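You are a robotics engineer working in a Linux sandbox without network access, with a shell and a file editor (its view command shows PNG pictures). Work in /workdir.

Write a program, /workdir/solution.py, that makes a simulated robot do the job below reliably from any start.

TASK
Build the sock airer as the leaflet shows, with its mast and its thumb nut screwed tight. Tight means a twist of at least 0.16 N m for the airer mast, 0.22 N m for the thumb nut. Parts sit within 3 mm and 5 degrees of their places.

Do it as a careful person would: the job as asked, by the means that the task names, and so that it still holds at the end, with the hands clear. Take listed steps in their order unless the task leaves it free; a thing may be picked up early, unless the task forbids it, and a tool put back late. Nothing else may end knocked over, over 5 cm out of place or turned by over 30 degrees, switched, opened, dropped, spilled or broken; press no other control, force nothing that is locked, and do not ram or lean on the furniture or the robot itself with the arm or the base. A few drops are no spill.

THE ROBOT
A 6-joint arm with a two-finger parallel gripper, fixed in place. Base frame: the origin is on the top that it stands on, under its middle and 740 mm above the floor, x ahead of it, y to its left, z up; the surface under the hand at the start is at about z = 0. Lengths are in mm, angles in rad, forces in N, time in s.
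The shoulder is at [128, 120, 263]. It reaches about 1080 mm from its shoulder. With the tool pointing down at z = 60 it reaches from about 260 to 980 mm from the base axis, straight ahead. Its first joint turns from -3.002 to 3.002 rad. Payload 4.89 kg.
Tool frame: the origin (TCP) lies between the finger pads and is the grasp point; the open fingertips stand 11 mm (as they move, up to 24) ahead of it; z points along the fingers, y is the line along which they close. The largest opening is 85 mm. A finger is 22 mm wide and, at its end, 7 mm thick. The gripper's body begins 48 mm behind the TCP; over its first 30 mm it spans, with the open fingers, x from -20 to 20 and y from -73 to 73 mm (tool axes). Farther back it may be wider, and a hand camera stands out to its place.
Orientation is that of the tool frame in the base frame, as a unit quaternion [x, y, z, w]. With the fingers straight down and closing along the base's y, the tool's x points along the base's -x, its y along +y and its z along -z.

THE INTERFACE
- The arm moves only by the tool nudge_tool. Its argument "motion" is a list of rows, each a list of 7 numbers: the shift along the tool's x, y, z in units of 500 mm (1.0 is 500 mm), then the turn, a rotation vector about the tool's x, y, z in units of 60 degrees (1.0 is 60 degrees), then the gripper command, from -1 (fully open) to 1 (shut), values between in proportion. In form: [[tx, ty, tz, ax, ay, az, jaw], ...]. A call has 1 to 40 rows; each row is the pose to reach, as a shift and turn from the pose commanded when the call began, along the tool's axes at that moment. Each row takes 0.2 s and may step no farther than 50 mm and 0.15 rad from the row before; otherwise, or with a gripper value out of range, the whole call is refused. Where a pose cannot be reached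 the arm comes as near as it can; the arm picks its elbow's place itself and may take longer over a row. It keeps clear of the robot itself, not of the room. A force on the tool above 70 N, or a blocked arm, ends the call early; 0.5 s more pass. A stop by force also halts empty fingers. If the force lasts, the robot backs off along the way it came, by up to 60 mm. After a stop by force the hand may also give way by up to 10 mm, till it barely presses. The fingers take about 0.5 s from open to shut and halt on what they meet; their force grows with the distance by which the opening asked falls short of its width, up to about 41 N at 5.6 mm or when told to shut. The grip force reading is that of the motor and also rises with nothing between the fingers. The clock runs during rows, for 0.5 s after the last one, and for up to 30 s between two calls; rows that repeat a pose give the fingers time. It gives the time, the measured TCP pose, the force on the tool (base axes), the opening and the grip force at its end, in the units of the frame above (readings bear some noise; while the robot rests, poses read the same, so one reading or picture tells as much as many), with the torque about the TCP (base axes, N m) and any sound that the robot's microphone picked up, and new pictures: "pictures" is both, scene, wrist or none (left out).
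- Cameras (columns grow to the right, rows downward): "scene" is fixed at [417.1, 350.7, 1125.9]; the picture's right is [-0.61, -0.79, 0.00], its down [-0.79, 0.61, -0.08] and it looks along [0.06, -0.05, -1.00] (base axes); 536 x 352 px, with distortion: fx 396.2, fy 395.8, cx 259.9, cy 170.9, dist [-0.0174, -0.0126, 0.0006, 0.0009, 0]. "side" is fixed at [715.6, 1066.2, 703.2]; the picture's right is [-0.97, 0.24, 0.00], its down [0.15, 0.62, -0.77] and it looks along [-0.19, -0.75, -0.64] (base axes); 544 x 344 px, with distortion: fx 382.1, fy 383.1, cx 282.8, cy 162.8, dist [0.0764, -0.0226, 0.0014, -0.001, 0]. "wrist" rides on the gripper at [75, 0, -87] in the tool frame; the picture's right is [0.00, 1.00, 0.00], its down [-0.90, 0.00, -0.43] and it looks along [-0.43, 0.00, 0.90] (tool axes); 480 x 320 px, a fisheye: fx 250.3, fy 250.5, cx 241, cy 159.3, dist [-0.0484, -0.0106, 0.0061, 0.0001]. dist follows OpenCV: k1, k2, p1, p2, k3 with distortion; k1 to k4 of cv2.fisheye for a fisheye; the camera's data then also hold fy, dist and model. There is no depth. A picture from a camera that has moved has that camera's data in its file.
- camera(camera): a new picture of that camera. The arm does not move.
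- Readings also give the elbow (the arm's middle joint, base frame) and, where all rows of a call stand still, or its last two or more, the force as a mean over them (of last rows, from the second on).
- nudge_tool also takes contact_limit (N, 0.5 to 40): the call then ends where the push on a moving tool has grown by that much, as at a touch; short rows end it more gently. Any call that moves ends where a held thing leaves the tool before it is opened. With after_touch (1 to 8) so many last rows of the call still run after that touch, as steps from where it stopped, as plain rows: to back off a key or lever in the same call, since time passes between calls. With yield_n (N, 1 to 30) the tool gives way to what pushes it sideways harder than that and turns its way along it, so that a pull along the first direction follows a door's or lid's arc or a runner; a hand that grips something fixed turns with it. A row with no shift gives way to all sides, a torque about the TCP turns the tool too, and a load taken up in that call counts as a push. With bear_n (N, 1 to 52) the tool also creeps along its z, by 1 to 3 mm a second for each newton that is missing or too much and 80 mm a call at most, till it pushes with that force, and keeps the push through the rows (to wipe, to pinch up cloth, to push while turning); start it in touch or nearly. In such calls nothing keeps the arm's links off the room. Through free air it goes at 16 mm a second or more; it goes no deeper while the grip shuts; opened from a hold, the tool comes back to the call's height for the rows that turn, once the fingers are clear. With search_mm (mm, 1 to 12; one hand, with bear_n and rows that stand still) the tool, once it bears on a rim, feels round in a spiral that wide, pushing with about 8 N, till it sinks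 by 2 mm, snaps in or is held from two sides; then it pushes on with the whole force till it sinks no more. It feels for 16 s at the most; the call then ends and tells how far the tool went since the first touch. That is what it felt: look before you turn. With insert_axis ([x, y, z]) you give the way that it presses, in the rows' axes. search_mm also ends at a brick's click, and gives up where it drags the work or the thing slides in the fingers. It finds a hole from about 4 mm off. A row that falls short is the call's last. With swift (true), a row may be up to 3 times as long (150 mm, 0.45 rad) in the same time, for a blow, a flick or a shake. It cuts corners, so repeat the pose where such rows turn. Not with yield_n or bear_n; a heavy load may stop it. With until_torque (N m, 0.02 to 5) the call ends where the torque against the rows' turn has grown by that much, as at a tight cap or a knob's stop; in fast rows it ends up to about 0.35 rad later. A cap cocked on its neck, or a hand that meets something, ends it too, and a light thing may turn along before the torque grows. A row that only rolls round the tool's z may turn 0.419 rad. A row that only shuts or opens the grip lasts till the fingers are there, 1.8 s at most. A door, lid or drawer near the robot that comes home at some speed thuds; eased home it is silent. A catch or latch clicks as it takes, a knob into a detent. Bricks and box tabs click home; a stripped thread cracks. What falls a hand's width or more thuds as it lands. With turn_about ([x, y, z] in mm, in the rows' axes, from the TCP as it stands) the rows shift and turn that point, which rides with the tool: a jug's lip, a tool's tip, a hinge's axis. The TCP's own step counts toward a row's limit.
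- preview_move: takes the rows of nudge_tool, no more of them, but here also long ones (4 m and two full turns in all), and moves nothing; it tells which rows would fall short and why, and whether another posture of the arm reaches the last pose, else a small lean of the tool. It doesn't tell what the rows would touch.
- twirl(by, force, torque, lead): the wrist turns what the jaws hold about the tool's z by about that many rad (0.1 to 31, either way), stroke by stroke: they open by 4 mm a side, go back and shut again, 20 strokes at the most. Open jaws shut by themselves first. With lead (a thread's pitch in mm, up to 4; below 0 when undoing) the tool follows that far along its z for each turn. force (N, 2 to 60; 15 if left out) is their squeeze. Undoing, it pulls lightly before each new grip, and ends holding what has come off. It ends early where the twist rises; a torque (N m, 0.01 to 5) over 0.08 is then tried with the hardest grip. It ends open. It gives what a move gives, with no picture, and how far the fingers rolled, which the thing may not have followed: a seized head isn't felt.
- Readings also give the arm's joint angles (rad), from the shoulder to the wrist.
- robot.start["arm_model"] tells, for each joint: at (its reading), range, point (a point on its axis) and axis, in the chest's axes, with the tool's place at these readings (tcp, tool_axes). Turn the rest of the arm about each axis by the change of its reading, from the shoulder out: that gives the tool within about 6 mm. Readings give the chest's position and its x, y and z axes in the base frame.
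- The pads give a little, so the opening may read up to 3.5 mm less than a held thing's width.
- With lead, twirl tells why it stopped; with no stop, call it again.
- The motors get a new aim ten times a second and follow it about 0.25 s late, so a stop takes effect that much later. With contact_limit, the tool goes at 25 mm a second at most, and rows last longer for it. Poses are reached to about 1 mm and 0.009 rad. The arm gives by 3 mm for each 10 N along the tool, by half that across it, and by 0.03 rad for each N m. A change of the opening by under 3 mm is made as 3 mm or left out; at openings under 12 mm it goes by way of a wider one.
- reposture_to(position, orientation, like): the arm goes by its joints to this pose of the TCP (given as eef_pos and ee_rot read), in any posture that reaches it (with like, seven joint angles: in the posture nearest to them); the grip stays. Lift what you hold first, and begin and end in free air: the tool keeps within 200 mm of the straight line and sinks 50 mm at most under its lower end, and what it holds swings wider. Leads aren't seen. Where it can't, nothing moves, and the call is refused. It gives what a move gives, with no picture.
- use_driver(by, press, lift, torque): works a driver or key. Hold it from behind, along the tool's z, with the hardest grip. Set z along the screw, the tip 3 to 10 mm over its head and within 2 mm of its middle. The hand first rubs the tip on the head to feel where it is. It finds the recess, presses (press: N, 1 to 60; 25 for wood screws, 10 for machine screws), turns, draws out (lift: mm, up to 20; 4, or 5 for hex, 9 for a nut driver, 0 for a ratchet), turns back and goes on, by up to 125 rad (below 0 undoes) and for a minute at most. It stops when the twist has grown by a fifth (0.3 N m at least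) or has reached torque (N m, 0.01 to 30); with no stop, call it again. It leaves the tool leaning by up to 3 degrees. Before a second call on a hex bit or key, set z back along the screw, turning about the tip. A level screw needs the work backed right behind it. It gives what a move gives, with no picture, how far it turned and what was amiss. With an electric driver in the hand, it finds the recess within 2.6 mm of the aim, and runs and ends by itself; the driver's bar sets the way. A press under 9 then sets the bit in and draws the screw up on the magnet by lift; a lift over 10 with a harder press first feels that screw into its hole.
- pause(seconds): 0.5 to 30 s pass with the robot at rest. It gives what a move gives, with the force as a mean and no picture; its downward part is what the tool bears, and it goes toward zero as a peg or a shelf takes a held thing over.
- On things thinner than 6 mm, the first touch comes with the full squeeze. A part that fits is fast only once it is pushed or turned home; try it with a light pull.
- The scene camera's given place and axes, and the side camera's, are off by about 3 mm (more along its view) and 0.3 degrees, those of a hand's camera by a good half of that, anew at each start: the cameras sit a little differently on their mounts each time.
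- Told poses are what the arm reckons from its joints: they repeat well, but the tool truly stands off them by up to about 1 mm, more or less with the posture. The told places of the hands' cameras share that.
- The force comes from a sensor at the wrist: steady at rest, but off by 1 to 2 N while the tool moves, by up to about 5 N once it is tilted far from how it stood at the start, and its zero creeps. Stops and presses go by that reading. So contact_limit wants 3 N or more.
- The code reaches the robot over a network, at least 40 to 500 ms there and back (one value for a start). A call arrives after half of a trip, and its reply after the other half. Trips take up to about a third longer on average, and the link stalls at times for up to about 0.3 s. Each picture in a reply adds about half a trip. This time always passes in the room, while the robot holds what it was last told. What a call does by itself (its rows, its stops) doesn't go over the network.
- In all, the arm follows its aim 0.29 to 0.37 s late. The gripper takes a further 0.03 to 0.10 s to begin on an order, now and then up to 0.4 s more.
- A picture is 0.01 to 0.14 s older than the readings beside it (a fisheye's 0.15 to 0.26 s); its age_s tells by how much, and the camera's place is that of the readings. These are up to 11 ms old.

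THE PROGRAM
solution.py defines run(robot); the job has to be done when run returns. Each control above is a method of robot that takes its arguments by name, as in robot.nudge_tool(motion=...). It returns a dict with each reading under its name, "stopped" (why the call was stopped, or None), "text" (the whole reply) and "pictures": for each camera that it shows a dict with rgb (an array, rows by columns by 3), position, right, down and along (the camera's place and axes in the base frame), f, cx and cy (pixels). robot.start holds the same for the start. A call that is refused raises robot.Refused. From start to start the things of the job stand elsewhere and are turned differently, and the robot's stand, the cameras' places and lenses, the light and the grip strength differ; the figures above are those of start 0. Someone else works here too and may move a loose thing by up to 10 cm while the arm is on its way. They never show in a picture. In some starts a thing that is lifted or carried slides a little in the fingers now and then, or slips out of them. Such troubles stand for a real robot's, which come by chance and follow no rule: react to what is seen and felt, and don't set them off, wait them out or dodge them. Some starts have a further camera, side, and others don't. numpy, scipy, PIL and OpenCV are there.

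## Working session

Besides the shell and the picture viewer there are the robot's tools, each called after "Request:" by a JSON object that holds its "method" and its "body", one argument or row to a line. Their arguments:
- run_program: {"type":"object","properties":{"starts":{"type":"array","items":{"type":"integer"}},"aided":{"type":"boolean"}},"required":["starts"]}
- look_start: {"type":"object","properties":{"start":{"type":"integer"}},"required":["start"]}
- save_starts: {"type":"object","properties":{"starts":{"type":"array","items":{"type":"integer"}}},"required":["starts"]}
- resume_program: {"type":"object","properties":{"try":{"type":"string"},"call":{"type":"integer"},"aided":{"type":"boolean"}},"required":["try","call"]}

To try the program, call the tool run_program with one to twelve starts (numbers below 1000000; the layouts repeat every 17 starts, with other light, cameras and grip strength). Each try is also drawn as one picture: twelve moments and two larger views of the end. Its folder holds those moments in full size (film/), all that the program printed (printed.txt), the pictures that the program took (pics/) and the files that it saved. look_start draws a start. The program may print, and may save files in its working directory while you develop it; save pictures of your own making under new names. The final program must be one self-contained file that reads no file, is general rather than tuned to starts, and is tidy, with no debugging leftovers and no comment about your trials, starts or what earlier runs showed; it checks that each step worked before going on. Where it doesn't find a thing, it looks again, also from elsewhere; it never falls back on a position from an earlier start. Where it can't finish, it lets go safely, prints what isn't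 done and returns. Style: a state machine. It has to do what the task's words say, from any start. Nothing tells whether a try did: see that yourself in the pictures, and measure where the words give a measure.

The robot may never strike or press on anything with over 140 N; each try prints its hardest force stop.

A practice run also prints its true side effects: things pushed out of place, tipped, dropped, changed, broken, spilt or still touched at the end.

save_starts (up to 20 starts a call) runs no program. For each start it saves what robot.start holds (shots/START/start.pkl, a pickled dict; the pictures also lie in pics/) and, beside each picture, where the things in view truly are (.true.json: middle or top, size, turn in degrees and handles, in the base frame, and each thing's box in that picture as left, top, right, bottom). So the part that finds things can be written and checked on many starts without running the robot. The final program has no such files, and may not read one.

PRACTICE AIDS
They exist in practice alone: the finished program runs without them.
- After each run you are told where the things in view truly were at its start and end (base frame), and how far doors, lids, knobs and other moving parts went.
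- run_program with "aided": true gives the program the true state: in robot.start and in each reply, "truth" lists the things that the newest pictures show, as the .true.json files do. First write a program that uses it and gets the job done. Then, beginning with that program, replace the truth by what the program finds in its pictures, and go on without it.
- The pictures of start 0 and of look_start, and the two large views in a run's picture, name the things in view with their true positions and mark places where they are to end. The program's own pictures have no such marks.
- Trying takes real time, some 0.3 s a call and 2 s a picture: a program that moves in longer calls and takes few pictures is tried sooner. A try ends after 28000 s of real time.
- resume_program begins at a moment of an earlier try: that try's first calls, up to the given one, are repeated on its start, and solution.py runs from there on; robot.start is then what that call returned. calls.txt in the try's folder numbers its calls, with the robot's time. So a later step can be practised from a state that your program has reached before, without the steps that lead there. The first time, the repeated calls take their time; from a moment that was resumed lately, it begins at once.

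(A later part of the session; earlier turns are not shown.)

Request:
{"method": "run_program", "body": {
  "starts": [1735,127,133,134,135,136,137,138,139,140,141,142]
}}

```text
start 1735: the program ran to its end; ended at 871 s after 296 calls; force stops 0; side effects: none; picture: runs/057_start1735/film.png
truly, at the start (base frame, mm): airer foot middle [375.0, -539.0, 25.0], turned 80.0 degrees; drip dish middle [135.0, -429.0, 11.0], turned 65.0 degrees; slotted crown middle [215.0, -232.0, 12.0], turned 44.0 degrees; airer arm middle [416.0, -223.0, 34.0], turned 0.0 degrees; airer arm middle [416.0, -265.0, 34.0], turned 0.0 degrees; airer arm middle [416.0, -307.0, 34.0], turned 0.0 degrees; airer arm middle [416.0, -743.0, 34.0], turned 0.0 degrees; airer arm middle [416.0, -785.0, 34.0], turned 0.0 degrees; airer arm middle [416.0, -827.0, 34.0], turned 0.0 degrees; locking disc middle [233.0, -797.0, 12.0], turned 64.0 degrees; airer mast middle [91.0, -687.0, 15.0], turned -94.0 degrees; thumb nut middle [207.0, -566.0, 13.0], turned -15.0 degrees
truly, at the end (base frame, mm): airer foot middle [374.0, -539.0, 25.0], turned 80.0 degrees; drip dish middle [375.0, -538.0, 25.0], turned 62.0 degrees; slotted crown middle [375.0, -539.0, 183.0], turned 17.0 degrees; airer arm middle [444.0, -519.0, 189.0], turned 16.0 degrees; airer arm middle [358.0, -609.0, 189.0], turned -104.0 degrees; airer arm middle [427.0, -589.0, 189.0], turned -43.0 degrees; airer arm middle [323.0, -489.0, 189.0], turned 136.0 degrees; airer arm middle [392.0, -469.0, 189.0], turned 76.0 degrees; airer arm middle [305.0, -559.0, 189.0], turned -164.0 degrees; locking disc middle [374.0, -539.0, 213.0], turned 26.0 degrees; airer mast middle [374.0, -539.0, 133.0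], turned 69.0 degrees; thumb nut middle [374.0, -539.0, 230.0], turned -47.0 degrees; sock airer leaflet middle [611.0, -476.0, 133.0], turned -87.0 degrees

start 127: the program ran to its end; ended at 822 s after 290 calls; force stops 0; side effects: none; picture: runs/057_start127/film.png
truly, at the start (base frame, mm): airer foot middle [497.0, 90.0, 25.0], turned -44.0 degrees; drip dish middle [462.0, 559.0, 11.0], turned 64.0 degrees; slotted crown middle [657.0, 166.0, 12.0], turned -116.0 degrees; airer arm middle [773.0, 326.0, 34.0], turned -45.0 degrees; airer arm middle [743.0, 296.0, 34.0], turned -45.0 degrees; airer arm middle [713.0, 267.0, 34.0], turned -45.0 degrees; airer arm middle [405.0, -42.0, 34.0], turned -45.0 degrees; airer arm middle [375.0, -71.0, 34.0], turned -45.0 degrees; airer arm middle [346.0, -101.0, 34.0], turned -45.0 degrees; locking disc middle [580.0, 300.0, 4.0], turned 84.0 degrees; airer mast middle [377.0, 107.0, 15.0], turned -115.0 degrees; thumb nut middle [294.0, 184.0, 13.0], turned 98.0 degrees; sock airer leaflet middle [669.0, -64.0, 133.0], turned -135.0 degrees
truly, at the end (base frame, mm): airer foot middle [497.0, 90.0, 25.0], turned -44.0 degrees; drip dish middle [497.0, 89.0, 25.0], turned 65.0 degrees; slotted crown middle [497.0, 90.0, 183.0], turned -126.0 degrees; airer arm middle [540.0, 148.0, 189.0], turned 54.0 degrees; airer arm middle [454.0, 32.0, 189.0], turned -126.0 degrees; airer arm middle [526.0, 24.0, 189.0], turned -66.0 degrees; airer arm middle [425.0, 98.0, 189.0], turned 174.0 degrees; airer arm middle [569.0, 82.0, 189.0], turned -6.0 degrees; airer arm middle [468.0, 156.0, 189.0], turned 114.0 degrees; locking disc middle [497.0, 89.0, 213.0], turned 24.0 degrees;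 airer mast middle [497.0, 90.0, 133.0], turned -12.0 degrees; thumb nut middle [497.0, 90.0, 230.0], turned -1.0 degrees; sock airer leaflet middle [669.0, -64.0, 133.0], turned -135.0 degrees

start 133: the program ran to its end; ended at 728 s after 286 calls; force stops 0; side effects: none; picture: runs/057_start133/film.png
truly, at the start (base frame, mm): airer foot middle [634.0, 97.0, 25.0], turned 45.0 degrees; drip dish middle [624.0, 458.0, 11.0], turned 76.0 degrees; slotted crown middle [816.0, 598.0, 12.0], turned 167.0 degrees; airer arm middle [914.0, 326.0, 34.0], turned -45.0 degrees; airer arm middle [885.0, 296.0, 34.0], turned -45.0 degrees; airer arm middle [855.0, 266.0, 34.0], turned -45.0 degrees; airer arm middle [547.0, -42.0, 34.0], turned -45.0 degrees; airer arm middle [517.0, -72.0, 34.0], turned -45.0 degrees; airer arm middle [487.0, -101.0, 34.0], turned -45.0 degrees; locking disc middle [607.0, 277.0, 4.0], turned -43.0 degrees; airer mast middle [499.0, 38.0, 23.0], turned 0.0 degrees; thumb nut middle [407.0, -158.0, 13.0], turned 113.0 degrees
truly, at the end (base frame, mm): airer foot middle [634.0, 97.0, 25.0], turned 45.0 degrees; drip dish middle [634.0, 98.0, 25.0], turned 75.0 degrees; slotted crown middle [634.0, 98.0, 183.0], turned -154.0 degrees; airer arm middle [639.0, 170.0, 189.0], turned 86.0 degrees; airer arm middle [628.0, 26.0, 189.0], turned -94.0 degrees; airer arm middle [693.0, 57.0, 189.0], turned -34.0 degrees; airer arm middle [569.0, 67.0, 189.0], turned -154.0 degrees; airer arm middle [699.0, 129.0, 189.0], turned 26.0 degrees; airer arm middle [574.0, 138.0, 189.0], turned 146.0 degrees; locking disc middle [633.0, 98.0, 213.0], turned -79.0 degrees; airer mast middle [634.0, 97.0, 133.0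], turned 3.0 degrees; thumb nut middle [634.0, 97.0, 230.0], turned 77.0 degrees; sock airer leaflet middle [857.0, -6.0, 133.0], turned -140.0 degrees

start 134: the program ran to its end; ended at 886 s after 303 calls; force stops 0; side effects: none; picture: runs/057_start134/film.png
truly, at the start (base frame, mm): airer foot middle [539.0, 210.0, 25.0], turned 164.0 degrees; drip dish middle [615.0, 526.0, 11.0], turned 127.0 degrees; slotted crown middle [854.0, 385.0, 12.0], turned 148.0 degrees; airer arm middle [773.0, 326.0, 34.0], turned -45.0 degrees; airer arm middle [743.0, 296.0, 34.0], turned -45.0 degrees; airer arm middle [713.0, 267.0, 34.0], turned -45.0 degrees; airer arm middle [405.0, -42.0, 34.0], turned -45.0 degrees; airer arm middle [375.0, -71.0, 34.0], turned -45.0 degrees; airer arm middle [346.0, -101.0, 34.0], turned -45.0 degrees; locking disc middle [342.0, 230.0, 4.0], turned 112.0 degrees; airer mast middle [466.0, -7.0, 15.0], turned -92.0 degrees; thumb nut middle [214.0, -124.0, 13.0], turned -25.0 degrees; wool rinse flask cap middle [405.0, -366.0, 177.0], turned -133.0 degrees; wool rinse flask middle [405.0, -366.0, 93.0], turned -133.0 degrees; sock airer leaflet middle [746.0, 12.0, 133.0], turned -135.0 degrees
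truly, at the end (base frame, mm): airer foot middle [539.0, 210.0, 25.0], turned 164.0 degrees; drip dish middle [539.0, 211.0, 25.0], turned 127.0 degrees; slotted crown middle [539.0, 210.0, 183.0], turned 143.0 degrees; airer arm middle [472.0, 183.0, 189.0], turned -158.0 degrees; airer arm middle [596.0, 166.0, 189.0], turned -38.0 degrees; airer arm middle [482.0, 254.0, 189.0], turned 142.0 degrees; airer arm middle [606.0, 238.0, 189.0], turned 23.0 degrees; airer arm middle [549.0, 282.0, 189.0], turned 82.0 degrees; airer arm middle [529.0, 139.0, 189.0], turned -98.0 degrees; locking disc middle [539.0, 210.0, 213.0], turned 62.0 degrees; airer mast middle [539.0, 210.0, 133.0], turned 9.0 degrees; thumb nut middle [539.0, 210.0, 230.0], turned -90.0 degrees; sock airer leaflet middle [746.0, 12.0, 133.0], turned -135.0 degrees
grasp, dish: it has moved

start 135: the program ran to its end; ended at 738 s after 255 calls; force stops 0; side effects: none; picture: runs/057_start135/film.png
truly, at the start (base frame, mm): airer foot middle [506.0, 284.0, 25.0], turned 140.0 degrees; drip dish middle [554.0, 492.0, 11.0], turned 31.0 degrees; slotted crown middle [634.0, 379.0, 12.0], turned 53.0 degrees; airer arm middle [808.0, 361.0, 34.0], turned -45.0 degrees; airer arm middle [779.0, 331.0, 34.0], turned -45.0 degrees; airer arm middle [749.0, 302.0, 34.0], turned -45.0 degrees; airer arm middle [441.0, -6.0, 34.0], turned -45.0 degrees; airer arm middle [411.0, -36.0, 34.0], turned -45.0 degrees; airer arm middle [381.0, -66.0, 34.0], turned -45.0 degrees; locking disc middle [602.0, 132.0, 4.0], turned 28.0 degrees; airer mast middle [283.0, 65.0, 21.0], turned -114.0 degrees; thumb nut middle [350.0, 308.0, 13.0], turned 18.0 degrees; wool rinse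 flask cap middle [441.0, -330.0, 177.0], turned -133.0 degrees; wool rinse flask middle [441.0, -330.0, 93.0], turned -133.0 degrees; washing line carton middle [348.0, -424.0, 40.0], turned -133.0 degrees; sock airer leaflet middle [716.0, -19.0, 133.0], turned -132.0 degrees
truly, at the end (base frame, mm): airer foot middle [506.0, 284.0, 25.0], turned 140.0 degrees; drip dish middle [506.0, 284.0, 25.0], turned 30.0 degrees; slotted crown middle [506.0, 284.0, 184.0], turned 81.0 degrees; airer arm middle [562.0, 238.0, 189.0], turned -39.0 degrees; airer arm middle [574.0, 309.0, 189.0], turned 20.0 degrees; airer arm middle [438.0, 259.0, 189.0], turned -159.0 degrees; airer arm middle [450.0, 330.0, 189.0], turned 141.0 degrees; airer arm middle [494.0, 213.0, 189.0], turned -99.0 degrees; airer arm middle [518.0, 355.0, 189.0], turned 80.0 degrees; locking disc middle [506.0, 284.0, 213.0], turned -29.0 degrees; airer mast middle [506.0, 284.0, 134.0], turned 72.0 degrees; thumb nut middle [506.0, 284.0, 230.0], turned -45.0 degrees; sock airer leaflet middle [716.0, -19.0, 133.0], turned -132.0 degrees

start 136: the program ran to its end; ended at 773 s after 282 calls; force stops 0; side effects: none; picture: runs/057_start136/film.png
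truly, at the start (base frame, mm): airer foot middle [574.0, 160.0, 25.0], turned 113.0 degrees; drip dish middle [552.0, 427.0, 11.0], turned 46.0 degrees; slotted crown middle [884.0, 554.0, 12.0], turned 68.0 degrees; airer arm middle [844.0, 397.0, 34.0], turned -45.0 degrees; airer arm middle [814.0, 367.0, 34.0], turned -45.0 degrees; airer arm middle [784.0, 337.0, 34.0], turned -45.0 degrees; airer arm middle [476.0, 29.0, 34.0], turned -45.0 degrees; airer arm middle [446.0, -1.0, 34.0], turned -45.0 degrees; airer arm middle [416.0, -30.0, 34.0], turned -45.0 degrees; locking disc middle [310.0, 128.0, 12.0], turned -159.0 degrees; airer mast middle [363.0, 299.0, 15.0], turned -7.0 degrees; thumb nut middle [238.0, -45.0, 13.0], turned 174.0 degrees
truly, at the end (base frame, mm): airer foot middle [574.0, 160.0, 25.0], turned 113.0 degrees; drip dish middle [573.0, 160.0, 25.0], turned 46.0 degrees; slotted crown middle [573.0, 160.0, 183.0], turned 90.0 degrees; airer arm middle [574.0, 233.0, 189.0], turned 90.0 degrees; airer arm middle [572.0, 88.0, 189.0], turned -91.0 degrees; airer arm middle [636.0, 124.0, 189.0], turned -30.0 degrees; airer arm middle [510.0, 125.0, 189.0], turned -151.0 degrees; airer arm middle [636.0, 196.0, 189.0], turned 30.0 degrees; airer arm middle [511.0, 197.0, 189.0], turned 150.0 degrees; locking disc middle [574.0, 160.0, 213.0], turned 170.0 degrees; airer mast middle [574.0, 160.0, 133.0], turned 8.0 degrees; thumb nut middle [574.0, 160.0, 230.0], turned 132.0 degrees; sock airer leaflet middle [782.0, 66.0, 133.0], turned -134.0 degrees

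start 137: the program ran to its end; ended at 716 s after 282 calls; force stops 0; side effects: none; picture: runs/057_start137/film.png
truly, at the start (base frame, mm): airer foot middle [375.0, -539.0, 25.0], turned 80.0 degrees; drip dish middle [134.0, -429.0, 11.0], turned 65.0 degrees; slotted crown middle [215.0, -232.0, 12.0], turned 44.0 degrees; airer arm middle [416.0, -223.0, 34.0], turned 0.0 degrees; airer arm middle [416.0, -265.0, 34.0], turned 0.0 degrees; airer arm middle [416.0, -307.0, 34.0], turned 0.0 degrees; airer arm middle [416.0, -743.0, 34.0], turned 0.0 degrees; airer arm middle [416.0, -785.0, 34.0], turned 0.0 degrees; airer arm middle [416.0, -827.0, 34.0], turned 0.0 degrees; locking disc middle [233.0, -797.0, 12.0], turned 64.0 degrees; airer mast middle [91.0, -688.0, 15.0], turned -94.0 degrees; thumb nut middle [206.0, -566.0, 13.0], turned -15.0 degrees; sock airer leaflet middle [611.0, -476.0, 133.0], turned -87.0 degrees
truly, at the end (base frame, mm): airer foot middle [374.0, -539.0, 25.0], turned 80.0 degrees; drip dish middle [375.0, -539.0, 25.0], turned 64.0 degrees; slotted crown middle [374.0, -540.0, 184.0], turned 20.0 degrees; airer arm middle [306.0, -564.0, 189.0], turned -161.0 degrees; airer arm middle [429.0, -587.0, 189.0], turned -40.0 degrees; airer arm middle [361.0, -611.0, 189.0], turned -101.0 degrees; airer arm middle [387.0, -469.0, 189.0], turned 80.0 degrees; airer arm middle [319.0, -493.0, 189.0], turned 140.0 degrees; airer arm middle [442.0, -516.0, 189.0], turned 20.0 degrees; locking disc middle [374.0, -540.0, 213.0], turned 28.0 degrees; airer mast middle [374.0, -539.0, 134.0], turned 135.0 degrees; thumb nut middle [374.0, -539.0, 230.0], turned -48.0 degrees; sock airer leaflet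 middle [611.0, -476.0, 133.0], turned -87.0 degrees

start 138: the program ran to its end; ended at 818 s after 300 calls; force stops 0; side effects: none; picture: runs/057_start138/film.png
truly, at the start (base frame, mm): airer foot middle [681.0, 213.0, 25.0], turned 77.0 degrees; drip dish middle [439.0, 309.0, 11.0], turned -110.0 degrees; slotted crown middle [713.0, 552.0, 12.0], turned -4.0 degrees; airer arm middle [879.0, 361.0, 34.0], turned -45.0 degrees; airer arm middle [849.0, 332.0, 34.0], turned -45.0 degrees; airer arm middle [820.0, 302.0, 34.0], turned -45.0 degrees; airer arm middle [511.0, -6.0, 34.0], turned -45.0 degrees; airer arm middle [482.0, -36.0, 34.0], turned -45.0 degrees; airer arm middle [452.0, -66.0, 34.0], turned -45.0 degrees; locking disc middle [618.0, 44.0, 4.0], turned -134.0 degrees; airer mast middle [457.0, 98.0, 15.0], turned -136.0 degrees; thumb nut middle [337.0, 205.0, 13.0], turned -46.0 degrees
truly, at the end (base frame, mm): airer foot middle [681.0, 213.0, 25.0], turned 77.0 degrees; drip dish middle [680.0, 212.0, 25.0], turned -110.0 degrees; slotted crown middle [681.0, 213.0, 183.0], turned 49.0 degrees; airer arm middle [634.0, 159.0, 189.0], turned -131.0 degrees; airer arm middle [752.0, 199.0, 189.0], turned -11.0 degrees; airer arm middle [611.0, 227.0, 189.0], turned 169.0 degrees; airer arm middle [729.0, 267.0, 189.0], turned 49.0 degrees; airer arm middle [705.0, 145.0, 189.0], turned -71.0 degrees; airer arm middle [658.0, 281.0, 189.0], turned 109.0 degrees; locking disc middle [681.0, 212.0, 213.0], turned -155.0 degrees; airer mast middle [681.0, 213.0, 133.0], turned 22.0 degrees; thumb nut middle [681.0, 213.0, 230.0], turned -65.0 degrees; sock airer leaflet middle [807.0, 3.0, 133.0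], turned -134.0 degrees

start 139: the program ran to its end; ended at 758 s after 297 calls; force stops 0; side effects: none; picture: runs/057_start139/film.png
truly, at the start (base frame, mm): airer foot middle [578.0, 169.0, 25.0], turned 142.0 degrees; drip dish middle [524.0, 424.0, 11.0], turned -123.0 degrees; slotted crown middle [390.0, 191.0, 12.0], turned -49.0 degrees; airer arm middle [773.0, 326.0, 34.0], turned -45.0 degrees; airer arm middle [743.0, 296.0, 34.0], turned -45.0 degrees; airer arm middle [713.0, 267.0, 34.0], turned -45.0 degrees; airer arm middle [405.0, -42.0, 34.0], turned -45.0 degrees; airer arm middle [375.0, -71.0, 34.0], turned -45.0 degrees; airer arm middle [346.0, -101.0, 34.0], turned -45.0 degrees; locking disc middle [486.0, 21.0, 4.0], turned -89.0 degrees; airer mast middle [416.0, 103.0, 15.0], turned 50.0 degrees; thumb nut middle [227.0, 191.0, 13.0], turned 47.0 degrees; sock airer leaflet middle [698.0, -22.0, 133.0], turned -136.0 degrees; wool rinse flask cap middle [405.0, -366.0, 177.0], turned -133.0 degrees; wool rinse flask middle [405.0, -366.0, 93.0], turned -133.0 degrees
truly, at the end (base frame, mm): airer foot middle [578.0, 169.0, 25.0], turned 142.0 degrees; drip dish middle [579.0, 169.0, 25.0], turned -120.0 degrees; slotted crown middle [578.0, 169.0, 183.0], turned -29.0 degrees; airer arm middle [515.0, 132.0, 189.0], turned -150.0 degrees; airer arm middle [640.0, 133.0, 189.0], turned -30.0 degrees; airer arm middle [515.0, 204.0, 189.0], turned 150.0 degrees; airer arm middle [640.0, 205.0, 189.0], turned 30.0 degrees; airer arm middle [577.0, 96.0, 189.0], turned -90.0 degrees; airer arm middle [577.0, 241.0, 189.0], turned 90.0 degrees; locking disc middle [578.0, 169.0, 213.0], turned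 -126.0 degrees; airer mast middle [578.0, 169.0, 133.0], turned 1.0 degrees; thumb nut middle [578.0, 169.0, 230.0], turned 19.0 degrees; sock airer leaflet middle [698.0, -22.0, 133.0], turned -136.0 degrees
grasp, arm: it slipped out of the fingers

start 140: the program ran to its end; ended at 808 s after 278 calls; force stops 0; side effects: none; picture: runs/057_start140/film.png
truly, at the start (base frame, mm): airer foot middle [631.0, 98.0, 25.0], turned 51.0 degrees; drip dish middle [541.0, 335.0, 11.0], turned -128.0 degrees; slotted crown middle [699.0, 560.0, 12.0], turned -84.0 degrees; airer arm middle [914.0, 326.0, 34.0], turned -45.0 degrees; airer arm middle [885.0, 296.0, 34.0], turned -45.0 degrees; airer arm middle [855.0, 267.0, 34.0], turned -45.0 degrees; airer arm middle [547.0, -42.0, 34.0], turned -45.0 degrees; airer arm middle [517.0, -71.0, 34.0], turned -45.0 degrees; airer arm middle [487.0, -101.0, 34.0], turned -45.0 degrees; locking disc middle [387.0, 225.0, 4.0], turned 41.0 degrees; airer mast middle [486.0, -235.0, 15.0], turned -157.0 degrees; thumb nut middle [344.0, -137.0, 13.0], turned 87.0 degrees
truly, at the end (base frame, mm): airer foot middle [631.0, 98.0, 25.0], turned 51.0 degrees; drip dish middle [631.0, 98.0, 25.0], turned -129.0 degrees; slotted crown middle [631.0, 98.0, 183.0], turned -36.0 degrees; airer arm middle [639.0, 170.0, 189.0], turned 84.0 degrees; airer arm middle [624.0, 27.0, 189.0], turned -96.0 degrees; airer arm middle [690.0, 56.0, 189.0], turned -36.0 degrees; airer arm middle [565.0, 69.0, 189.0], turned -156.0 degrees; airer arm middle [698.0, 128.0, 189.0], turned 24.0 degrees; airer arm middle [573.0, 141.0, 189.0], turned 144.0 degrees; locking disc middle [632.0, 98.0, 213.0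], turned 1.0 degrees; airer mast middle [631.0, 98.0, 133.0], turned 28.0 degrees; thumb nut middle [631.0, 98.0, 230.0], turned 103.0 degrees; sock airer leaflet middle [810.0, -67.0, 133.0], turned -136.0 degrees

start 141: the program ran to its end; ended at 892 s after 290 calls; force stops 0; side effects: none; picture: runs/057_start141/film.png
truly, at the start (base frame, mm): airer foot middle [486.0, 242.0, 25.0], turned -40.0 degrees; drip dish middle [675.0, 151.0, 11.0], turned 143.0 degrees; slotted crown middle [545.0, 395.0, 12.0], turned 16.0 degrees; airer arm middle [879.0, 290.0, 34.0], turned -45.0 degrees; airer arm middle [849.0, 261.0, 34.0], turned -45.0 degrees; airer arm middle [820.0, 231.0, 34.0], turned -45.0 degrees; airer arm middle [511.0, -77.0, 34.0], turned -45.0 degrees; airer arm middle [482.0, -107.0, 34.0], turned -45.0 degrees; airer arm middle [452.0, -137.0, 34.0], turned -45.0 degrees; locking disc middle [369.0, 143.0, 4.0], turned 71.0 degrees; airer mast middle [558.0, 28.0, 15.0], turned -66.0 degrees; thumb nut middle [389.0, -175.0, 13.0], turned -52.0 degrees
truly, at the end (base frame, mm): airer foot middle [486.0, 242.0, 25.0], turned -40.0 degrees; drip dish middle [486.0, 243.0, 25.0], turned 144.0 degrees; slotted crown middle [486.0, 242.0, 183.0], turned 50.0 degrees; airer arm middle [462.0, 310.0, 189.0], turned 110.0 degrees; airer arm middle [557.0, 229.0, 189.0], turned -10.0 degrees; airer arm middle [533.0, 297.0, 189.0], turned 50.0 degrees; airer arm middle [440.0, 186.0, 189.0], turned -130.0 degrees; airer arm middle [415.0, 255.0, 189.0], turned 170.0 degrees; airer arm middle [511.0, 174.0, 189.0], turned -70.0 degrees; locking disc middle [486.0, 242.0, 213.0], turned 53.0 degrees; airer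 mast middle [486.0, 242.0, 133.0], turned 34.0 degrees; thumb nut middle [486.0, 242.0, 230.0], turned -75.0 degrees

start 142: the program ran to its end; ended at 935 s after 291 calls; force stops 0; side effects: none; picture: runs/057_start142/film.png
truly, at the start (base frame, mm): airer foot middle [509.0, -264.0, 25.0], turned -179.0 degrees; drip dish middle [693.0, -219.0, 11.0], turned -177.0 degrees; slotted crown middle [604.0, -419.0, 12.0], turned 96.0 degrees; airer arm middle [877.0, -416.0, 34.0], turned -90.0 degrees; airer arm middle [835.0, -416.0, 34.0], turned -90.0 degrees; airer arm middle [793.0, -416.0, 34.0], turned -90.0 degrees; airer arm middle [357.0, -416.0, 34.0], turned -90.0 degrees; airer arm middle [315.0, -416.0, 34.0], turned -90.0 degrees; airer arm middle [273.0, -416.0, 34.0], turned -90.0 degrees; locking disc middle [184.0, -265.0, 8.0], turned -13.0 degrees; airer mast middle [358.0, -106.0, 15.0], turned -86.0 degrees; thumb nut middle [140.0, -410.0, 13.0], turned -146.0 degrees
truly, at the end (base frame, mm): airer foot middle [509.0, -264.0, 25.0], turned -179.0 degrees; drip dish middle [509.0, -265.0, 25.0], turned -178.0 degrees; slotted crown middle [509.0, -263.0, 183.0], turned 114.0 degrees; airer arm middle [466.0, -322.0, 189.0], turned -126.0 degrees; airer arm middle [552.0, -205.0, 189.0], turned 54.0 degrees; airer arm middle [581.0, -272.0, 189.0], turned -6.0 degrees; airer arm middle [480.0, -197.0, 189.0], turned 113.0 degrees; airer arm middle [538.0, -330.0, 189.0], turned -66.0 degrees; airer arm middle [437.0, -255.0, 189.0], turned 174.0 degrees; locking disc middle [509.0, -264.0, 213.0], turned -36.0 degrees; airer mast middle [509.0, -264.0, 133.0], turned -31.0 degrees; thumb nut middle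 [509.0, -264.0, 230.0], turned -171.0 degrees; sock airer leaflet middle [643.0, -604.0, 133.0], turned 175.0 degrees
```

```bash
cd /workdir; grep -n -A4 twirl runs/057_start137/calls.txt | cut -d- -f2- | tr '\n' ';'; cat > x_tight.py <<'EOF'
import numpy as np
def run(robot):
    def yaw(o):
        from scipy.spatial.transform import Rotation
        R=Rotation.from_quat(o['ee_rot']).as_matrix(); return np.degrees(np.arctan2(R[1,0],R[0,0]))
    print(robot.start['text'][-420:].replace('\n',' / '))
    o=robot.nudge_tool(motion=[[0,0,0,0,0,0,1]]*5); t0=o['torque'][2]; y0=yaw(o); print('grip',o['gripper_width'],o['gripper_force'],t0,o['joint angles'][-1])
    for i in range(14):
        o=robot.nudge_tool(motion=[[0,0,0,0,0,.5/60,1]]*2)
        print('%.1f:%.3f'%((y0-yaw(o)+180)%360-180,o['torque'][2]-t0),end=' ')
        if abs(o['torque'][2]-t0)>.27: break
    robot.nudge_tool(motion=[[0,0,0,0,0,0,-.2]]*3)
    robot.nudge_tool(motion=[[0,0,-.08,0,0,0,-.2],[0,0,-.16,0,0,0,-.2]],pictures='both')
EOF
cp x_tight.py solution.py
```

```text
63:63 181.2 s twirl;64:64 225.8 s twirl;65 226.8 s nudge_tool;66 228.3 s nudge_tool;67 228.4 s camera;68 228.5 s camera;-;275:275 613.5 s twirl;276:276 676.7 s twirl;277:277 712.9 s twirl;278 714.0 s nudge_tool;279 715.1 s nudge_tool;280 715.2 s camera;281 715.3 s camera;
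```

Request:
{"method": "resume_program", "body": {
  "try": "057_start137",
  "call": 64
}}

```text
start 137: the program ran to its end; ended at 242 s after 14 calls; force stops 0; side effects: none; picture: runs/058_start137/film.png
truly, at the start (base frame, mm): airer foot middle [375.0, -539.0, 25.0], turned 80.0 degrees; drip dish middle [134.0, -429.0, 11.0], turned 65.0 degrees; slotted crown middle [215.0, -232.0, 12.0], turned 44.0 degrees; airer arm middle [416.0, -223.0, 34.0], turned 0.0 degrees; airer arm middle [416.0, -265.0, 34.0], turned 0.0 degrees; airer arm middle [416.0, -307.0, 34.0], turned 0.0 degrees; airer arm middle [416.0, -743.0, 34.0], turned 0.0 degrees; airer arm middle [416.0, -785.0, 34.0], turned 0.0 degrees; airer arm middle [416.0, -827.0, 34.0], turned 0.0 degrees; locking disc middle [233.0, -797.0, 12.0], turned 64.0 degrees; airer mast middle [91.0, -688.0, 15.0], turned -94.0 degrees; thumb nut middle [206.0, -566.0, 13.0], turned -15.0 degrees; sock airer leaflet middle [611.0, -476.0, 133.0], turned -87.0 degrees
truly, at the end (base frame, mm): airer foot middle [374.0, -539.0, 25.0], turned 80.0 degrees; drip dish middle [375.0, -539.0, 25.0], turned 64.0 degrees; slotted crown middle [215.0, -232.0, 12.0], turned 44.0 degrees; airer arm middle [416.0, -223.0, 34.0], turned 0.0 degrees; airer arm middle [416.0, -265.0, 34.0], turned 0.0 degrees; airer arm middle [416.0, -307.0, 34.0], turned 0.0 degrees; airer arm middle [416.0, -743.0, 34.0], turned 0.0 degrees; airer arm middle [416.0, -785.0, 34.0], turned 0.0 degrees; airer arm middle [416.0, -827.0, 34.0], turned 0.0 degrees; locking disc middle [233.0, -797.0, 12.0], turned 64.0 degrees; airer mast middle [374.0, -539.0, 134.0], turned 131.0 degrees;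 thumb nut middle [206.0, -566.0, 13.0], turned -15.0 degrees; sock airer leaflet middle [611.0, -476.0, 133.0], turned -87.0 degrees
] / contact_force: [0.0, -0.5, 0.3] / mean force: [-0.21, -0.28, 0.27] / torque: [0.09, -0.03, 0.02] / gripper_width: 38.4 / gripper_force: 0.1 / joint angles: [-1.265, 0.452, 0.0, 1.703, 2.14, 1.555, -0.047] / elbow: [121.8, -174.8, 645.1] / chest position: [-0.2, -0.1, 263.0] / chest axes: [[1.0, 0.0, 0.0], [0.0, 1.0, 0.0], [0.0, 0.0, 1.0]] / fingers rolled: 6.423 / strokes: 5 / stopped: the twist at the wrist rose to the torque asked for
grip 25.9 43.9 0.03 -0.047
0.0:0.000 0.4:0.020 1.2:0.010 1.7:0.020 2.2:0.000 2.7:-0.010 3.1:0.000 3.6:0.010 3.9:0.010 4.2:0.150 4.7:0.340
```

Request:
{"method": "resume_program", "body": {
  "try": "057_start137",
  "call": 277
}}

```text
start 137: the program ran to its end; ended at 573 s after 17 calls; force stops 0; side effects: none; picture: runs/059_start137/film.png
truly, at the start (base frame, mm): airer foot middle [375.0, -539.0, 25.0], turned 80.0 degrees; drip dish middle [134.0, -429.0, 11.0], turned 65.0 degrees; slotted crown middle [215.0, -232.0, 12.0], turned 44.0 degrees; airer arm middle [416.0, -223.0, 34.0], turned 0.0 degrees; airer arm middle [416.0, -265.0, 34.0], turned 0.0 degrees; airer arm middle [416.0, -307.0, 34.0], turned 0.0 degrees; airer arm middle [416.0, -743.0, 34.0], turned 0.0 degrees; airer arm middle [416.0, -785.0, 34.0], turned 0.0 degrees; airer arm middle [416.0, -827.0, 34.0], turned 0.0 degrees; locking disc middle [233.0, -797.0, 12.0], turned 64.0 degrees; airer mast middle [91.0, -688.0, 15.0], turned -94.0 degrees; thumb nut middle [206.0, -566.0, 13.0], turned -15.0 degrees; sock airer leaflet middle [611.0, -476.0, 133.0], turned -87.0 degrees
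truly, at the end (base frame, mm): airer foot middle [374.0, -539.0, 25.0], turned 80.0 degrees; drip dish middle [375.0, -539.0, 25.0], turned 64.0 degrees; slotted crown middle [374.0, -539.0, 184.0], turned 14.0 degrees; airer arm middle [416.0, -223.0, 34.0], turned 0.0 degrees; airer arm middle [416.0, -265.0, 34.0], turned 0.0 degrees; airer arm middle [416.0, -307.0, 34.0], turned 0.0 degrees; airer arm middle [416.0, -743.0, 34.0], turned 0.0 degrees; airer arm middle [416.0, -785.0, 34.0], turned 0.0 degrees; airer arm middle [449.0, -478.0, 21.0], turned -145.0 degrees; locking disc middle [233.0, -797.0, 12.0], turned 64.0 degrees; airer mast middle [374.0, -539.0, 134.0], turned 135.0 degrees; thumb nut middle [206.0, -566.0, 13.0], turned -15.0 degrees; sock airer leaflet middle [611.0, -476.0, 133.0], turned -87.0 degrees
.796, 0.001, -0.007] / contact_force: [-1.0, -0.8, 0.5] / mean force: [-1.11, -0.8, 0.68] / torque: [0.12, -0.16, -0.01] / gripper_width: 0.0 / gripper_force: 35.1 / joint angles: [-1.255, 0.356, 0.0, 1.6, 1.943, 1.578, 0.047] / elbow: [112.8, -137.8, 661.1] / chest position: [-0.2, -0.1, 263.0] / chest axes: [[1.0, 0.0, 0.0], [0.0, 1.0, 0.0], [0.0, 0.0, 1.0]] / fingers rolled: 0.0 / strokes: 0 / stopped: the jaws are shut, and hold nothing
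grip 0.0 35.5 -0.01 0.047
0.5:0.000 1.1:0.000 1.5:0.000 2.0:0.000 2.5:0.000 3.0:0.000 3.5:0.000 4.0:0.000 4.6:0.000 5.0:0.010 5.6:0.020 6.0:0.020 6.5:0.010 7.0:0.010
```

```bash
cd /workdir; cat > x_tight.py <<'EOF'
import numpy as np
from scipy.spatial.transform import Rotation
def run(robot):
    def yaw(o):
        R=Rotation.from_quat(o['ee_rot']).as_matrix(); return np.degrees(np.arctan2(R[1,0],R[0,0]))
    def mast(o): return [(t['turn'] if 'turn' in t else {k:v for k,v in t.items() if k not in('box','size')}) for t in o.get('truth',[]) if 'mast' in t['name']]
    o=robot.camera(camera='scene'); print([t for t in o['truth'] if 'mast' in t['name']])
    o=robot.nudge_tool(motion=[[0,0,0,0,0,0,1]]*5); t0=o['torque'][2]; y0=yaw(o)
    for way,limit in ((-1,.06),(1,.06),(1,.1),(1,.14),(1,.18),(1,.22)):
        o=robot.nudge_tool(motion=[[0,0,0,0,0,way*.4*i/60,1] for i in range(1,21)],until_torque=limit)
        print(way,limit,'turned %.1f T %.3f'%((y0-yaw(o)+180)%360-180,o['torque'][2]-t0),o['stopped'] and o['stopped'][:70])
        if abs(o['torque'][2]-t0)>.3: break
    robot.nudge_tool(motion=[[0,0,0,0,0,0,-.2]]*3)
EOF
cp x_tight.py solution.py
```

```text
(no output)
```

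Request:
{"method": "resume_program", "body": {
  "try": "057_start137",
  "call": 64,
  "aided": true
}}

```text
start 137: the program ran to its end; ended at 249 s after 9 calls; force stops 0; side effects: none; picture: runs/060_start137/film.png
truly, at the start (base frame, mm): airer foot middle [375.0, -539.0, 25.0], turned 80.0 degrees; drip dish middle [134.0, -429.0, 11.0], turned 65.0 degrees; slotted crown middle [215.0, -232.0, 12.0], turned 44.0 degrees; airer arm middle [416.0, -223.0, 34.0], turned 0.0 degrees; airer arm middle [416.0, -265.0, 34.0], turned 0.0 degrees; airer arm middle [416.0, -307.0, 34.0], turned 0.0 degrees; airer arm middle [416.0, -743.0, 34.0], turned 0.0 degrees; airer arm middle [416.0, -785.0, 34.0], turned 0.0 degrees; airer arm middle [416.0, -827.0, 34.0], turned 0.0 degrees; locking disc middle [233.0, -797.0, 12.0], turned 64.0 degrees; airer mast middle [91.0, -688.0, 15.0], turned -94.0 degrees; thumb nut middle [206.0, -566.0, 13.0], turned -15.0 degrees; sock airer leaflet middle [611.0, -476.0, 133.0], turned -87.0 degrees
truly, at the end (base frame, mm): airer foot middle [374.0, -539.0, 25.0], turned 80.0 degrees; drip dish middle [375.0, -539.0, 25.0], turned 64.0 degrees; slotted crown middle [215.0, -232.0, 12.0], turned 44.0 degrees; airer arm middle [416.0, -223.0, 34.0], turned 0.0 degrees; airer arm middle [416.0, -265.0, 34.0], turned 0.0 degrees; airer arm middle [416.0, -307.0, 34.0], turned 0.0 degrees; airer arm middle [416.0, -743.0, 34.0], turned 0.0 degrees; airer arm middle [416.0, -785.0, 34.0], turned 0.0 degrees; airer arm middle [416.0, -827.0, 34.0], turned 0.0 degrees; locking disc middle [233.0, -797.0, 12.0], turned 64.0 degrees; airer mast middle [374.0, -539.0, 134.0], turned 131.0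 degrees; thumb nut middle [206.0, -566.0, 13.0], turned -15.0 degrees; sock airer leaflet middle [611.0, -476.0, 133.0], turned -87.0 degrees
[{'name': 'airer mast', 'centre': [374.0, -539.0, 134.0], 'size': [40.0, 40.0, 194.0], 'yaw': 135.0, 'tilt': 0, 'foot_top_z': [37.0, 231.0]}]
-1 0.06 turned -8.3 T -0.080 None
1 0.06 turned -0.5 T 0.000 None
1 0.1 turned 4.4 T -0.070 stopped in row 15: the torque grew by the amount asked; the commanded 
1 0.14 turned 4.4 T -0.030 stopped in row 3: the torque grew by the amount asked; the commanded p
1 0.18 turned 4.7 T -0.120 stopped in row 3: the torque grew by the amount asked; the commanded p
1 0.22 turned 5.0 T -0.100 stopped in row 4: the torque grew by the amount asked; the commanded p
```

```bash
cd /workdir; grep twirl runs/057_start1735/calls.txt | tr '\n' ';'; cat > x_tight.py <<'EOF'
import numpy as np
from scipy.spatial.transform import Rotation
def run(robot):
    def yaw(o):
        R=Rotation.from_quat(o['ee_rot']).as_matrix(); return np.degrees(np.arctan2(R[1,0],R[0,0]))
    z=robot.pause(seconds=.5)['torque'][2]
    o=robot.nudge_tool(motion=[[0,0,0,0,0,0,1]]*5); y0=yaw(o); print('zero',z,'gripped',o['torque'][2])
    for way,limit in ((1,.25),(-1,.1),(-1,.15),(-1,.2),(-1,.3),(-1,.1),(1,.25)):
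        o=robot.nudge_tool(motion=[[0,0,0,0,0,way*.4*i/60,1] for i in range(1,21)],until_torque=limit)
        print(way,limit,'turned %.1f T %.3f'%((y0-yaw(o)+180)%360-180,o['torque'][2]-z),o['stopped'] and o['stopped'][:18],'heard' in o['text'])
    robot.nudge_tool(motion=[[0,0,0,0,0,0,-.2]]*3)
EOF
cp x_tight.py solution.py
```

```text
85 272.8 s twirl;86 326.5 s twirl;289 776.5 s twirl;290 840.5 s twirl;291 865.7 s twirl;
```

Request:
{"method": "resume_program", "body": {
  "try": "057_start137",
  "call": 64
}}

```text
start 137: the program ran to its end; ended at 251 s after 10 calls; force stops 0; side effects: none; picture: runs/061_start137/film.png
truly, at the start (base frame, mm): airer foot middle [375.0, -539.0, 25.0], turned 80.0 degrees; drip dish middle [134.0, -429.0, 11.0], turned 65.0 degrees; slotted crown middle [215.0, -232.0, 12.0], turned 44.0 degrees; airer arm middle [416.0, -223.0, 34.0], turned 0.0 degrees; airer arm middle [416.0, -265.0, 34.0], turned 0.0 degrees; airer arm middle [416.0, -307.0, 34.0], turned 0.0 degrees; airer arm middle [416.0, -743.0, 34.0], turned 0.0 degrees; airer arm middle [416.0, -785.0, 34.0], turned 0.0 degrees; airer arm middle [416.0, -827.0, 34.0], turned 0.0 degrees; locking disc middle [233.0, -797.0, 12.0], turned 64.0 degrees; airer mast middle [91.0, -688.0, 15.0], turned -94.0 degrees; thumb nut middle [206.0, -566.0, 13.0], turned -15.0 degrees; sock airer leaflet middle [611.0, -476.0, 133.0], turned -87.0 degrees
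truly, at the end (base frame, mm): airer foot middle [374.0, -539.0, 25.0], turned 80.0 degrees; drip dish middle [375.0, -539.0, 25.0], turned 64.0 degrees; slotted crown middle [215.0, -232.0, 12.0], turned 44.0 degrees; airer arm middle [416.0, -223.0, 34.0], turned 0.0 degrees; airer arm middle [416.0, -265.0, 34.0], turned 0.0 degrees; airer arm middle [416.0, -307.0, 34.0], turned 0.0 degrees; airer arm middle [416.0, -743.0, 34.0], turned 0.0 degrees; airer arm middle [416.0, -785.0, 34.0], turned 0.0 degrees; airer arm middle [416.0, -827.0, 34.0], turned 0.0 degrees; locking disc middle [233.0, -797.0, 12.0], turned 64.0 degrees; airer mast middle [374.0, -539.0, 134.0], turned 140.0 degrees; thumb nut middle [206.0, -566.0, 13.0], turned -15.0 degrees; sock airer leaflet middle [611.0, -476.0, 133.0], turned -87.0 degrees
zero 0.02 gripped -0.01
1 0.25 turned 4.3 T -0.060 stopped in row 14: False
-1 0.1 turned 4.3 T -0.020 stopped in row 3:  False
-1 0.15 turned 4.1 T 0.070 stopped in row 3:  False
-1 0.2 turned 3.8 T 0.030 stopped in row 4:  False
-1 0.3 turned -3.9 T -0.030 None False
-1 0.1 turned -11.6 T -0.050 None False
1 0.25 turned -3.9 T 0.020 None False
```

```bash
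cd /workdir; cat > x_tight.py <<'EOF'
import numpy as np
from scipy.spatial.transform import Rotation
def run(robot):
    def yaw(o):
        R=Rotation.from_quat(o['ee_rot']).as_matrix(); return np.degrees(np.arctan2(R[1,0],R[0,0]))
    print(robot.start['text'][-130:].replace('\n',' / '))
    z=robot.pause(seconds=.5)['torque'][2]
    o=robot.nudge_tool(motion=[[0,0,0,0,0,0,1]]*5); y0=yaw(o); print('zero',z,'gripped',o['torque'][2],o['gripper_width'])
    for way,limit in ((1,.1),(-1,.1),(-1,.15),(-1,.2),(-1,.3),(-1,.4)):
        o=robot.nudge_tool(motion=[[0,0,0,0,0,way*.4*i/60,1] for i in range(1,21)],until_torque=limit)
        print(way,limit,'turned %.1f T %.3f'%((y0-yaw(o)+180)%360-180,o['torque'][2]-z),o['stopped'] and o['stopped'][:18])
        if way<0 and not o['stopped']: break
    robot.nudge_tool(motion=[[0,0,0,0,0,0,-.2]]*3)
EOF
cp x_tight.py solution.py; grep -h "twirl" runs/049_start10[1-4]/log.txt | cut -c1-230
```

```text
    #67 twirl [505.7, 284.5, 186.9] F [0.2, 0.3, -0.7] w 38.5 |  // mean force: [0.15, 0.36, -0.78] / fingers rolled: 16.755 / strokes: 6 
    #68 twirl [506.0, 284.3, 184.9] F [-0.4, 0.3, -0.4] w 38.5 | the twist at the wrist rose to the torque asked for // mean force: [-0.33, 0.37, -0.52] / fingers rolled: 9.809 / strokes: 6 
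    #264 twirl [505.5, 284.1, 249.8] F [-0.5, 0.6, 0.2] w 50.8 |  // mean force: [-0.37, 0.5, 0.01] / fingers rolled: 17.802 / strokes: 7 
    #265 twirl [505.9, 283.9, 246.7] F [-0.4, 0.5, -0.1] w 50.4 |  // mean force: [-0.58, 0.77, -0.14] / fingers rolled: 15.708 / strokes: 6 
    #266 twirl [505.6, 284.2, 246.0] F [-0.4, 0.8, -0.4] w 49.9 | the twist at the wrist rose to the torque asked for // mean force: [-0.32, 0.77, -0.41] / fingers rolled: 4.416 / strokes: 4 
    #66 twirl [573.7, 159.9, 187.1] F [0.1, 0.3, -0.1] w 38.8 |  // mean force: [0.27, 0.3, -0.09] / fingers rolled: 16.755 / strokes: 6 
    #67 twirl [573.1, 160.1, 183.6] F [0.5, 0.1, -0.8] w 38.8 | the twist at the wrist rose to the torque asked for // mean force: [0.44, 0.22, -0.67] / fingers rolled: 10.455 / strokes: 6 
    #251 twirl [573.9, 159.8, 249.2] F [1.0, 0.5, -0.5] w 50.8 |  // mean force: [0.86, 0.55, -0.52] / fingers rolled: 17.977 / strokes: 7 
    #252 twirl [574.3, 160.1, 245.3] F [0.1, 0.3, -0.3] w 50.4 |  // mean force: [0.15, 0.22, -0.01] / fingers rolled: 15.708 / strokes: 6 
    #253 twirl [573.6, 160.0, 244.5] F [0.6, 0.5, -0.3] w 49.6 | the twist at the wrist rose to the torque asked for // mean force: [0.51, 0.5, -0.07] / fingers rolled: 4.433 / strokes: 4 
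    #67 twirl [375.3, -539.3, 185.5] F [-0.5, 0.5, 0.3] w 38.6 |  // mean force: [-0.51, 0.54, 0.19] / fingers rolled: 19.024 / strokes: 7 
    #68 twirl [374.9, -538.9, 184.7] F [-0.2, 0.7, 0.3] w 38.2 | the twist at the wrist rose to the torque asked for // mean force: [-0.32, 0.5, 0.25] / fingers rolled: 7.522 / strokes: 5 
    #254 twirl [375.5, -539.1, 250.3] F [-0.5, 0.8, 0.2] w 50.7 |  // mean force: [-0.47, 0.84, 0.19] / fingers rolled: 18.326 / strokes: 7 
    #255 twirl [374.7, -538.8, 247.3] F [-0.4, 0.7, 0.4] w 50.3 |  // mean force: [-0.43, 0.74, 0.42] / fingers rolled: 15.708 / strokes: 6 
    #256 twirl [374.7, -539.2, 246.8] F [-0.4, 0.7, 0.2] w 49.5 | the twist at the wrist rose to the torque asked for // mean force: [-0.53, 0.82, 0.16] / fingers rolled: 4.276 / strokes: 4 
    #73 twirl [681.0, 212.9, 186.2] F [0.0, 0.3, 0.6] w 38.4 |  // mean force: [0.08, 0.2, 0.74] / fingers rolled: 16.581 / strokes: 6 
    #74 twirl [681.0, 213.0, 184.1] F [-0.1, 0.3, 0.6] w 38.4 | the twist at the wrist rose to the torque asked for // mean force: [0.07, 0.05, 0.52] / fingers rolled: 9.442 / strokes: 6 
```

Request:
{"method": "resume_program", "body": {
  "try": "057_start1735",
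  "call": 86
}}

```text
start 1735: the program ran to its end; ended at 345 s after 8 calls; force stops 0; side effects: none; picture: runs/062_start1735/film.png
truly, at the start (base frame, mm): airer foot middle [375.0, -539.0, 25.0], turned 80.0 degrees; drip dish middle [135.0, -429.0, 11.0], turned 65.0 degrees; slotted crown middle [215.0, -232.0, 12.0], turned 44.0 degrees; airer arm middle [416.0, -223.0, 34.0], turned 0.0 degrees; airer arm middle [416.0, -265.0, 34.0], turned 0.0 degrees; airer arm middle [416.0, -307.0, 34.0], turned 0.0 degrees; airer arm middle [416.0, -743.0, 34.0], turned 0.0 degrees; airer arm middle [416.0, -785.0, 34.0], turned 0.0 degrees; airer arm middle [416.0, -827.0, 34.0], turned 0.0 degrees; locking disc middle [233.0, -797.0, 12.0], turned 64.0 degrees; airer mast middle [91.0, -687.0, 15.0], turned -94.0 degrees; thumb nut middle [207.0, -566.0, 13.0], turned -15.0 degrees
truly, at the end (base frame, mm): airer foot middle [374.0, -539.0, 25.0], turned 80.0 degrees; drip dish middle [375.0, -538.0, 25.0], turned 62.0 degrees; slotted crown middle [215.0, -232.0, 12.0], turned 44.0 degrees; airer arm middle [416.0, -223.0, 34.0], turned 0.0 degrees; airer arm middle [416.0, -265.0, 34.0], turned 0.0 degrees; airer arm middle [416.0, -307.0, 34.0], turned 0.0 degrees; airer arm middle [416.0, -743.0, 34.0], turned 0.0 degrees; airer arm middle [416.0, -785.0, 34.0], turned 0.0 degrees; airer arm middle [416.0, -827.0, 34.0], turned 0.0 degrees; locking disc middle [233.0, -797.0, 12.0], turned 64.0 degrees; airer mast middle [374.0, -539.0, 133.0], turned 73.0 degrees; thumb nut middle [207.0, -566.0, 13.0], turned -15.0 degrees; sock airer leaflet middle [611.0, -476.0, 133.0], turned -87.0 degrees
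], [0.0, 1.0, 0.0], [0.0, 0.0, 1.0]] / fingers rolled: 8.011 / strokes: 7 / stopped: the twist at the wrist rose to the torque asked for
zero 0.01 gripped -0.01 25.6
1 0.1 turned 2.3 T 0.040 stopped in row 8: 
-1 0.1 turned 2.1 T 0.000 stopped in row 3: 
-1 0.15 turned 2.1 T -0.030 stopped in row 3: 
-1 0.2 turned 2.1 T -0.010 stopped in row 3: 
-1 0.3 turned -5.8 T -0.040 None
```

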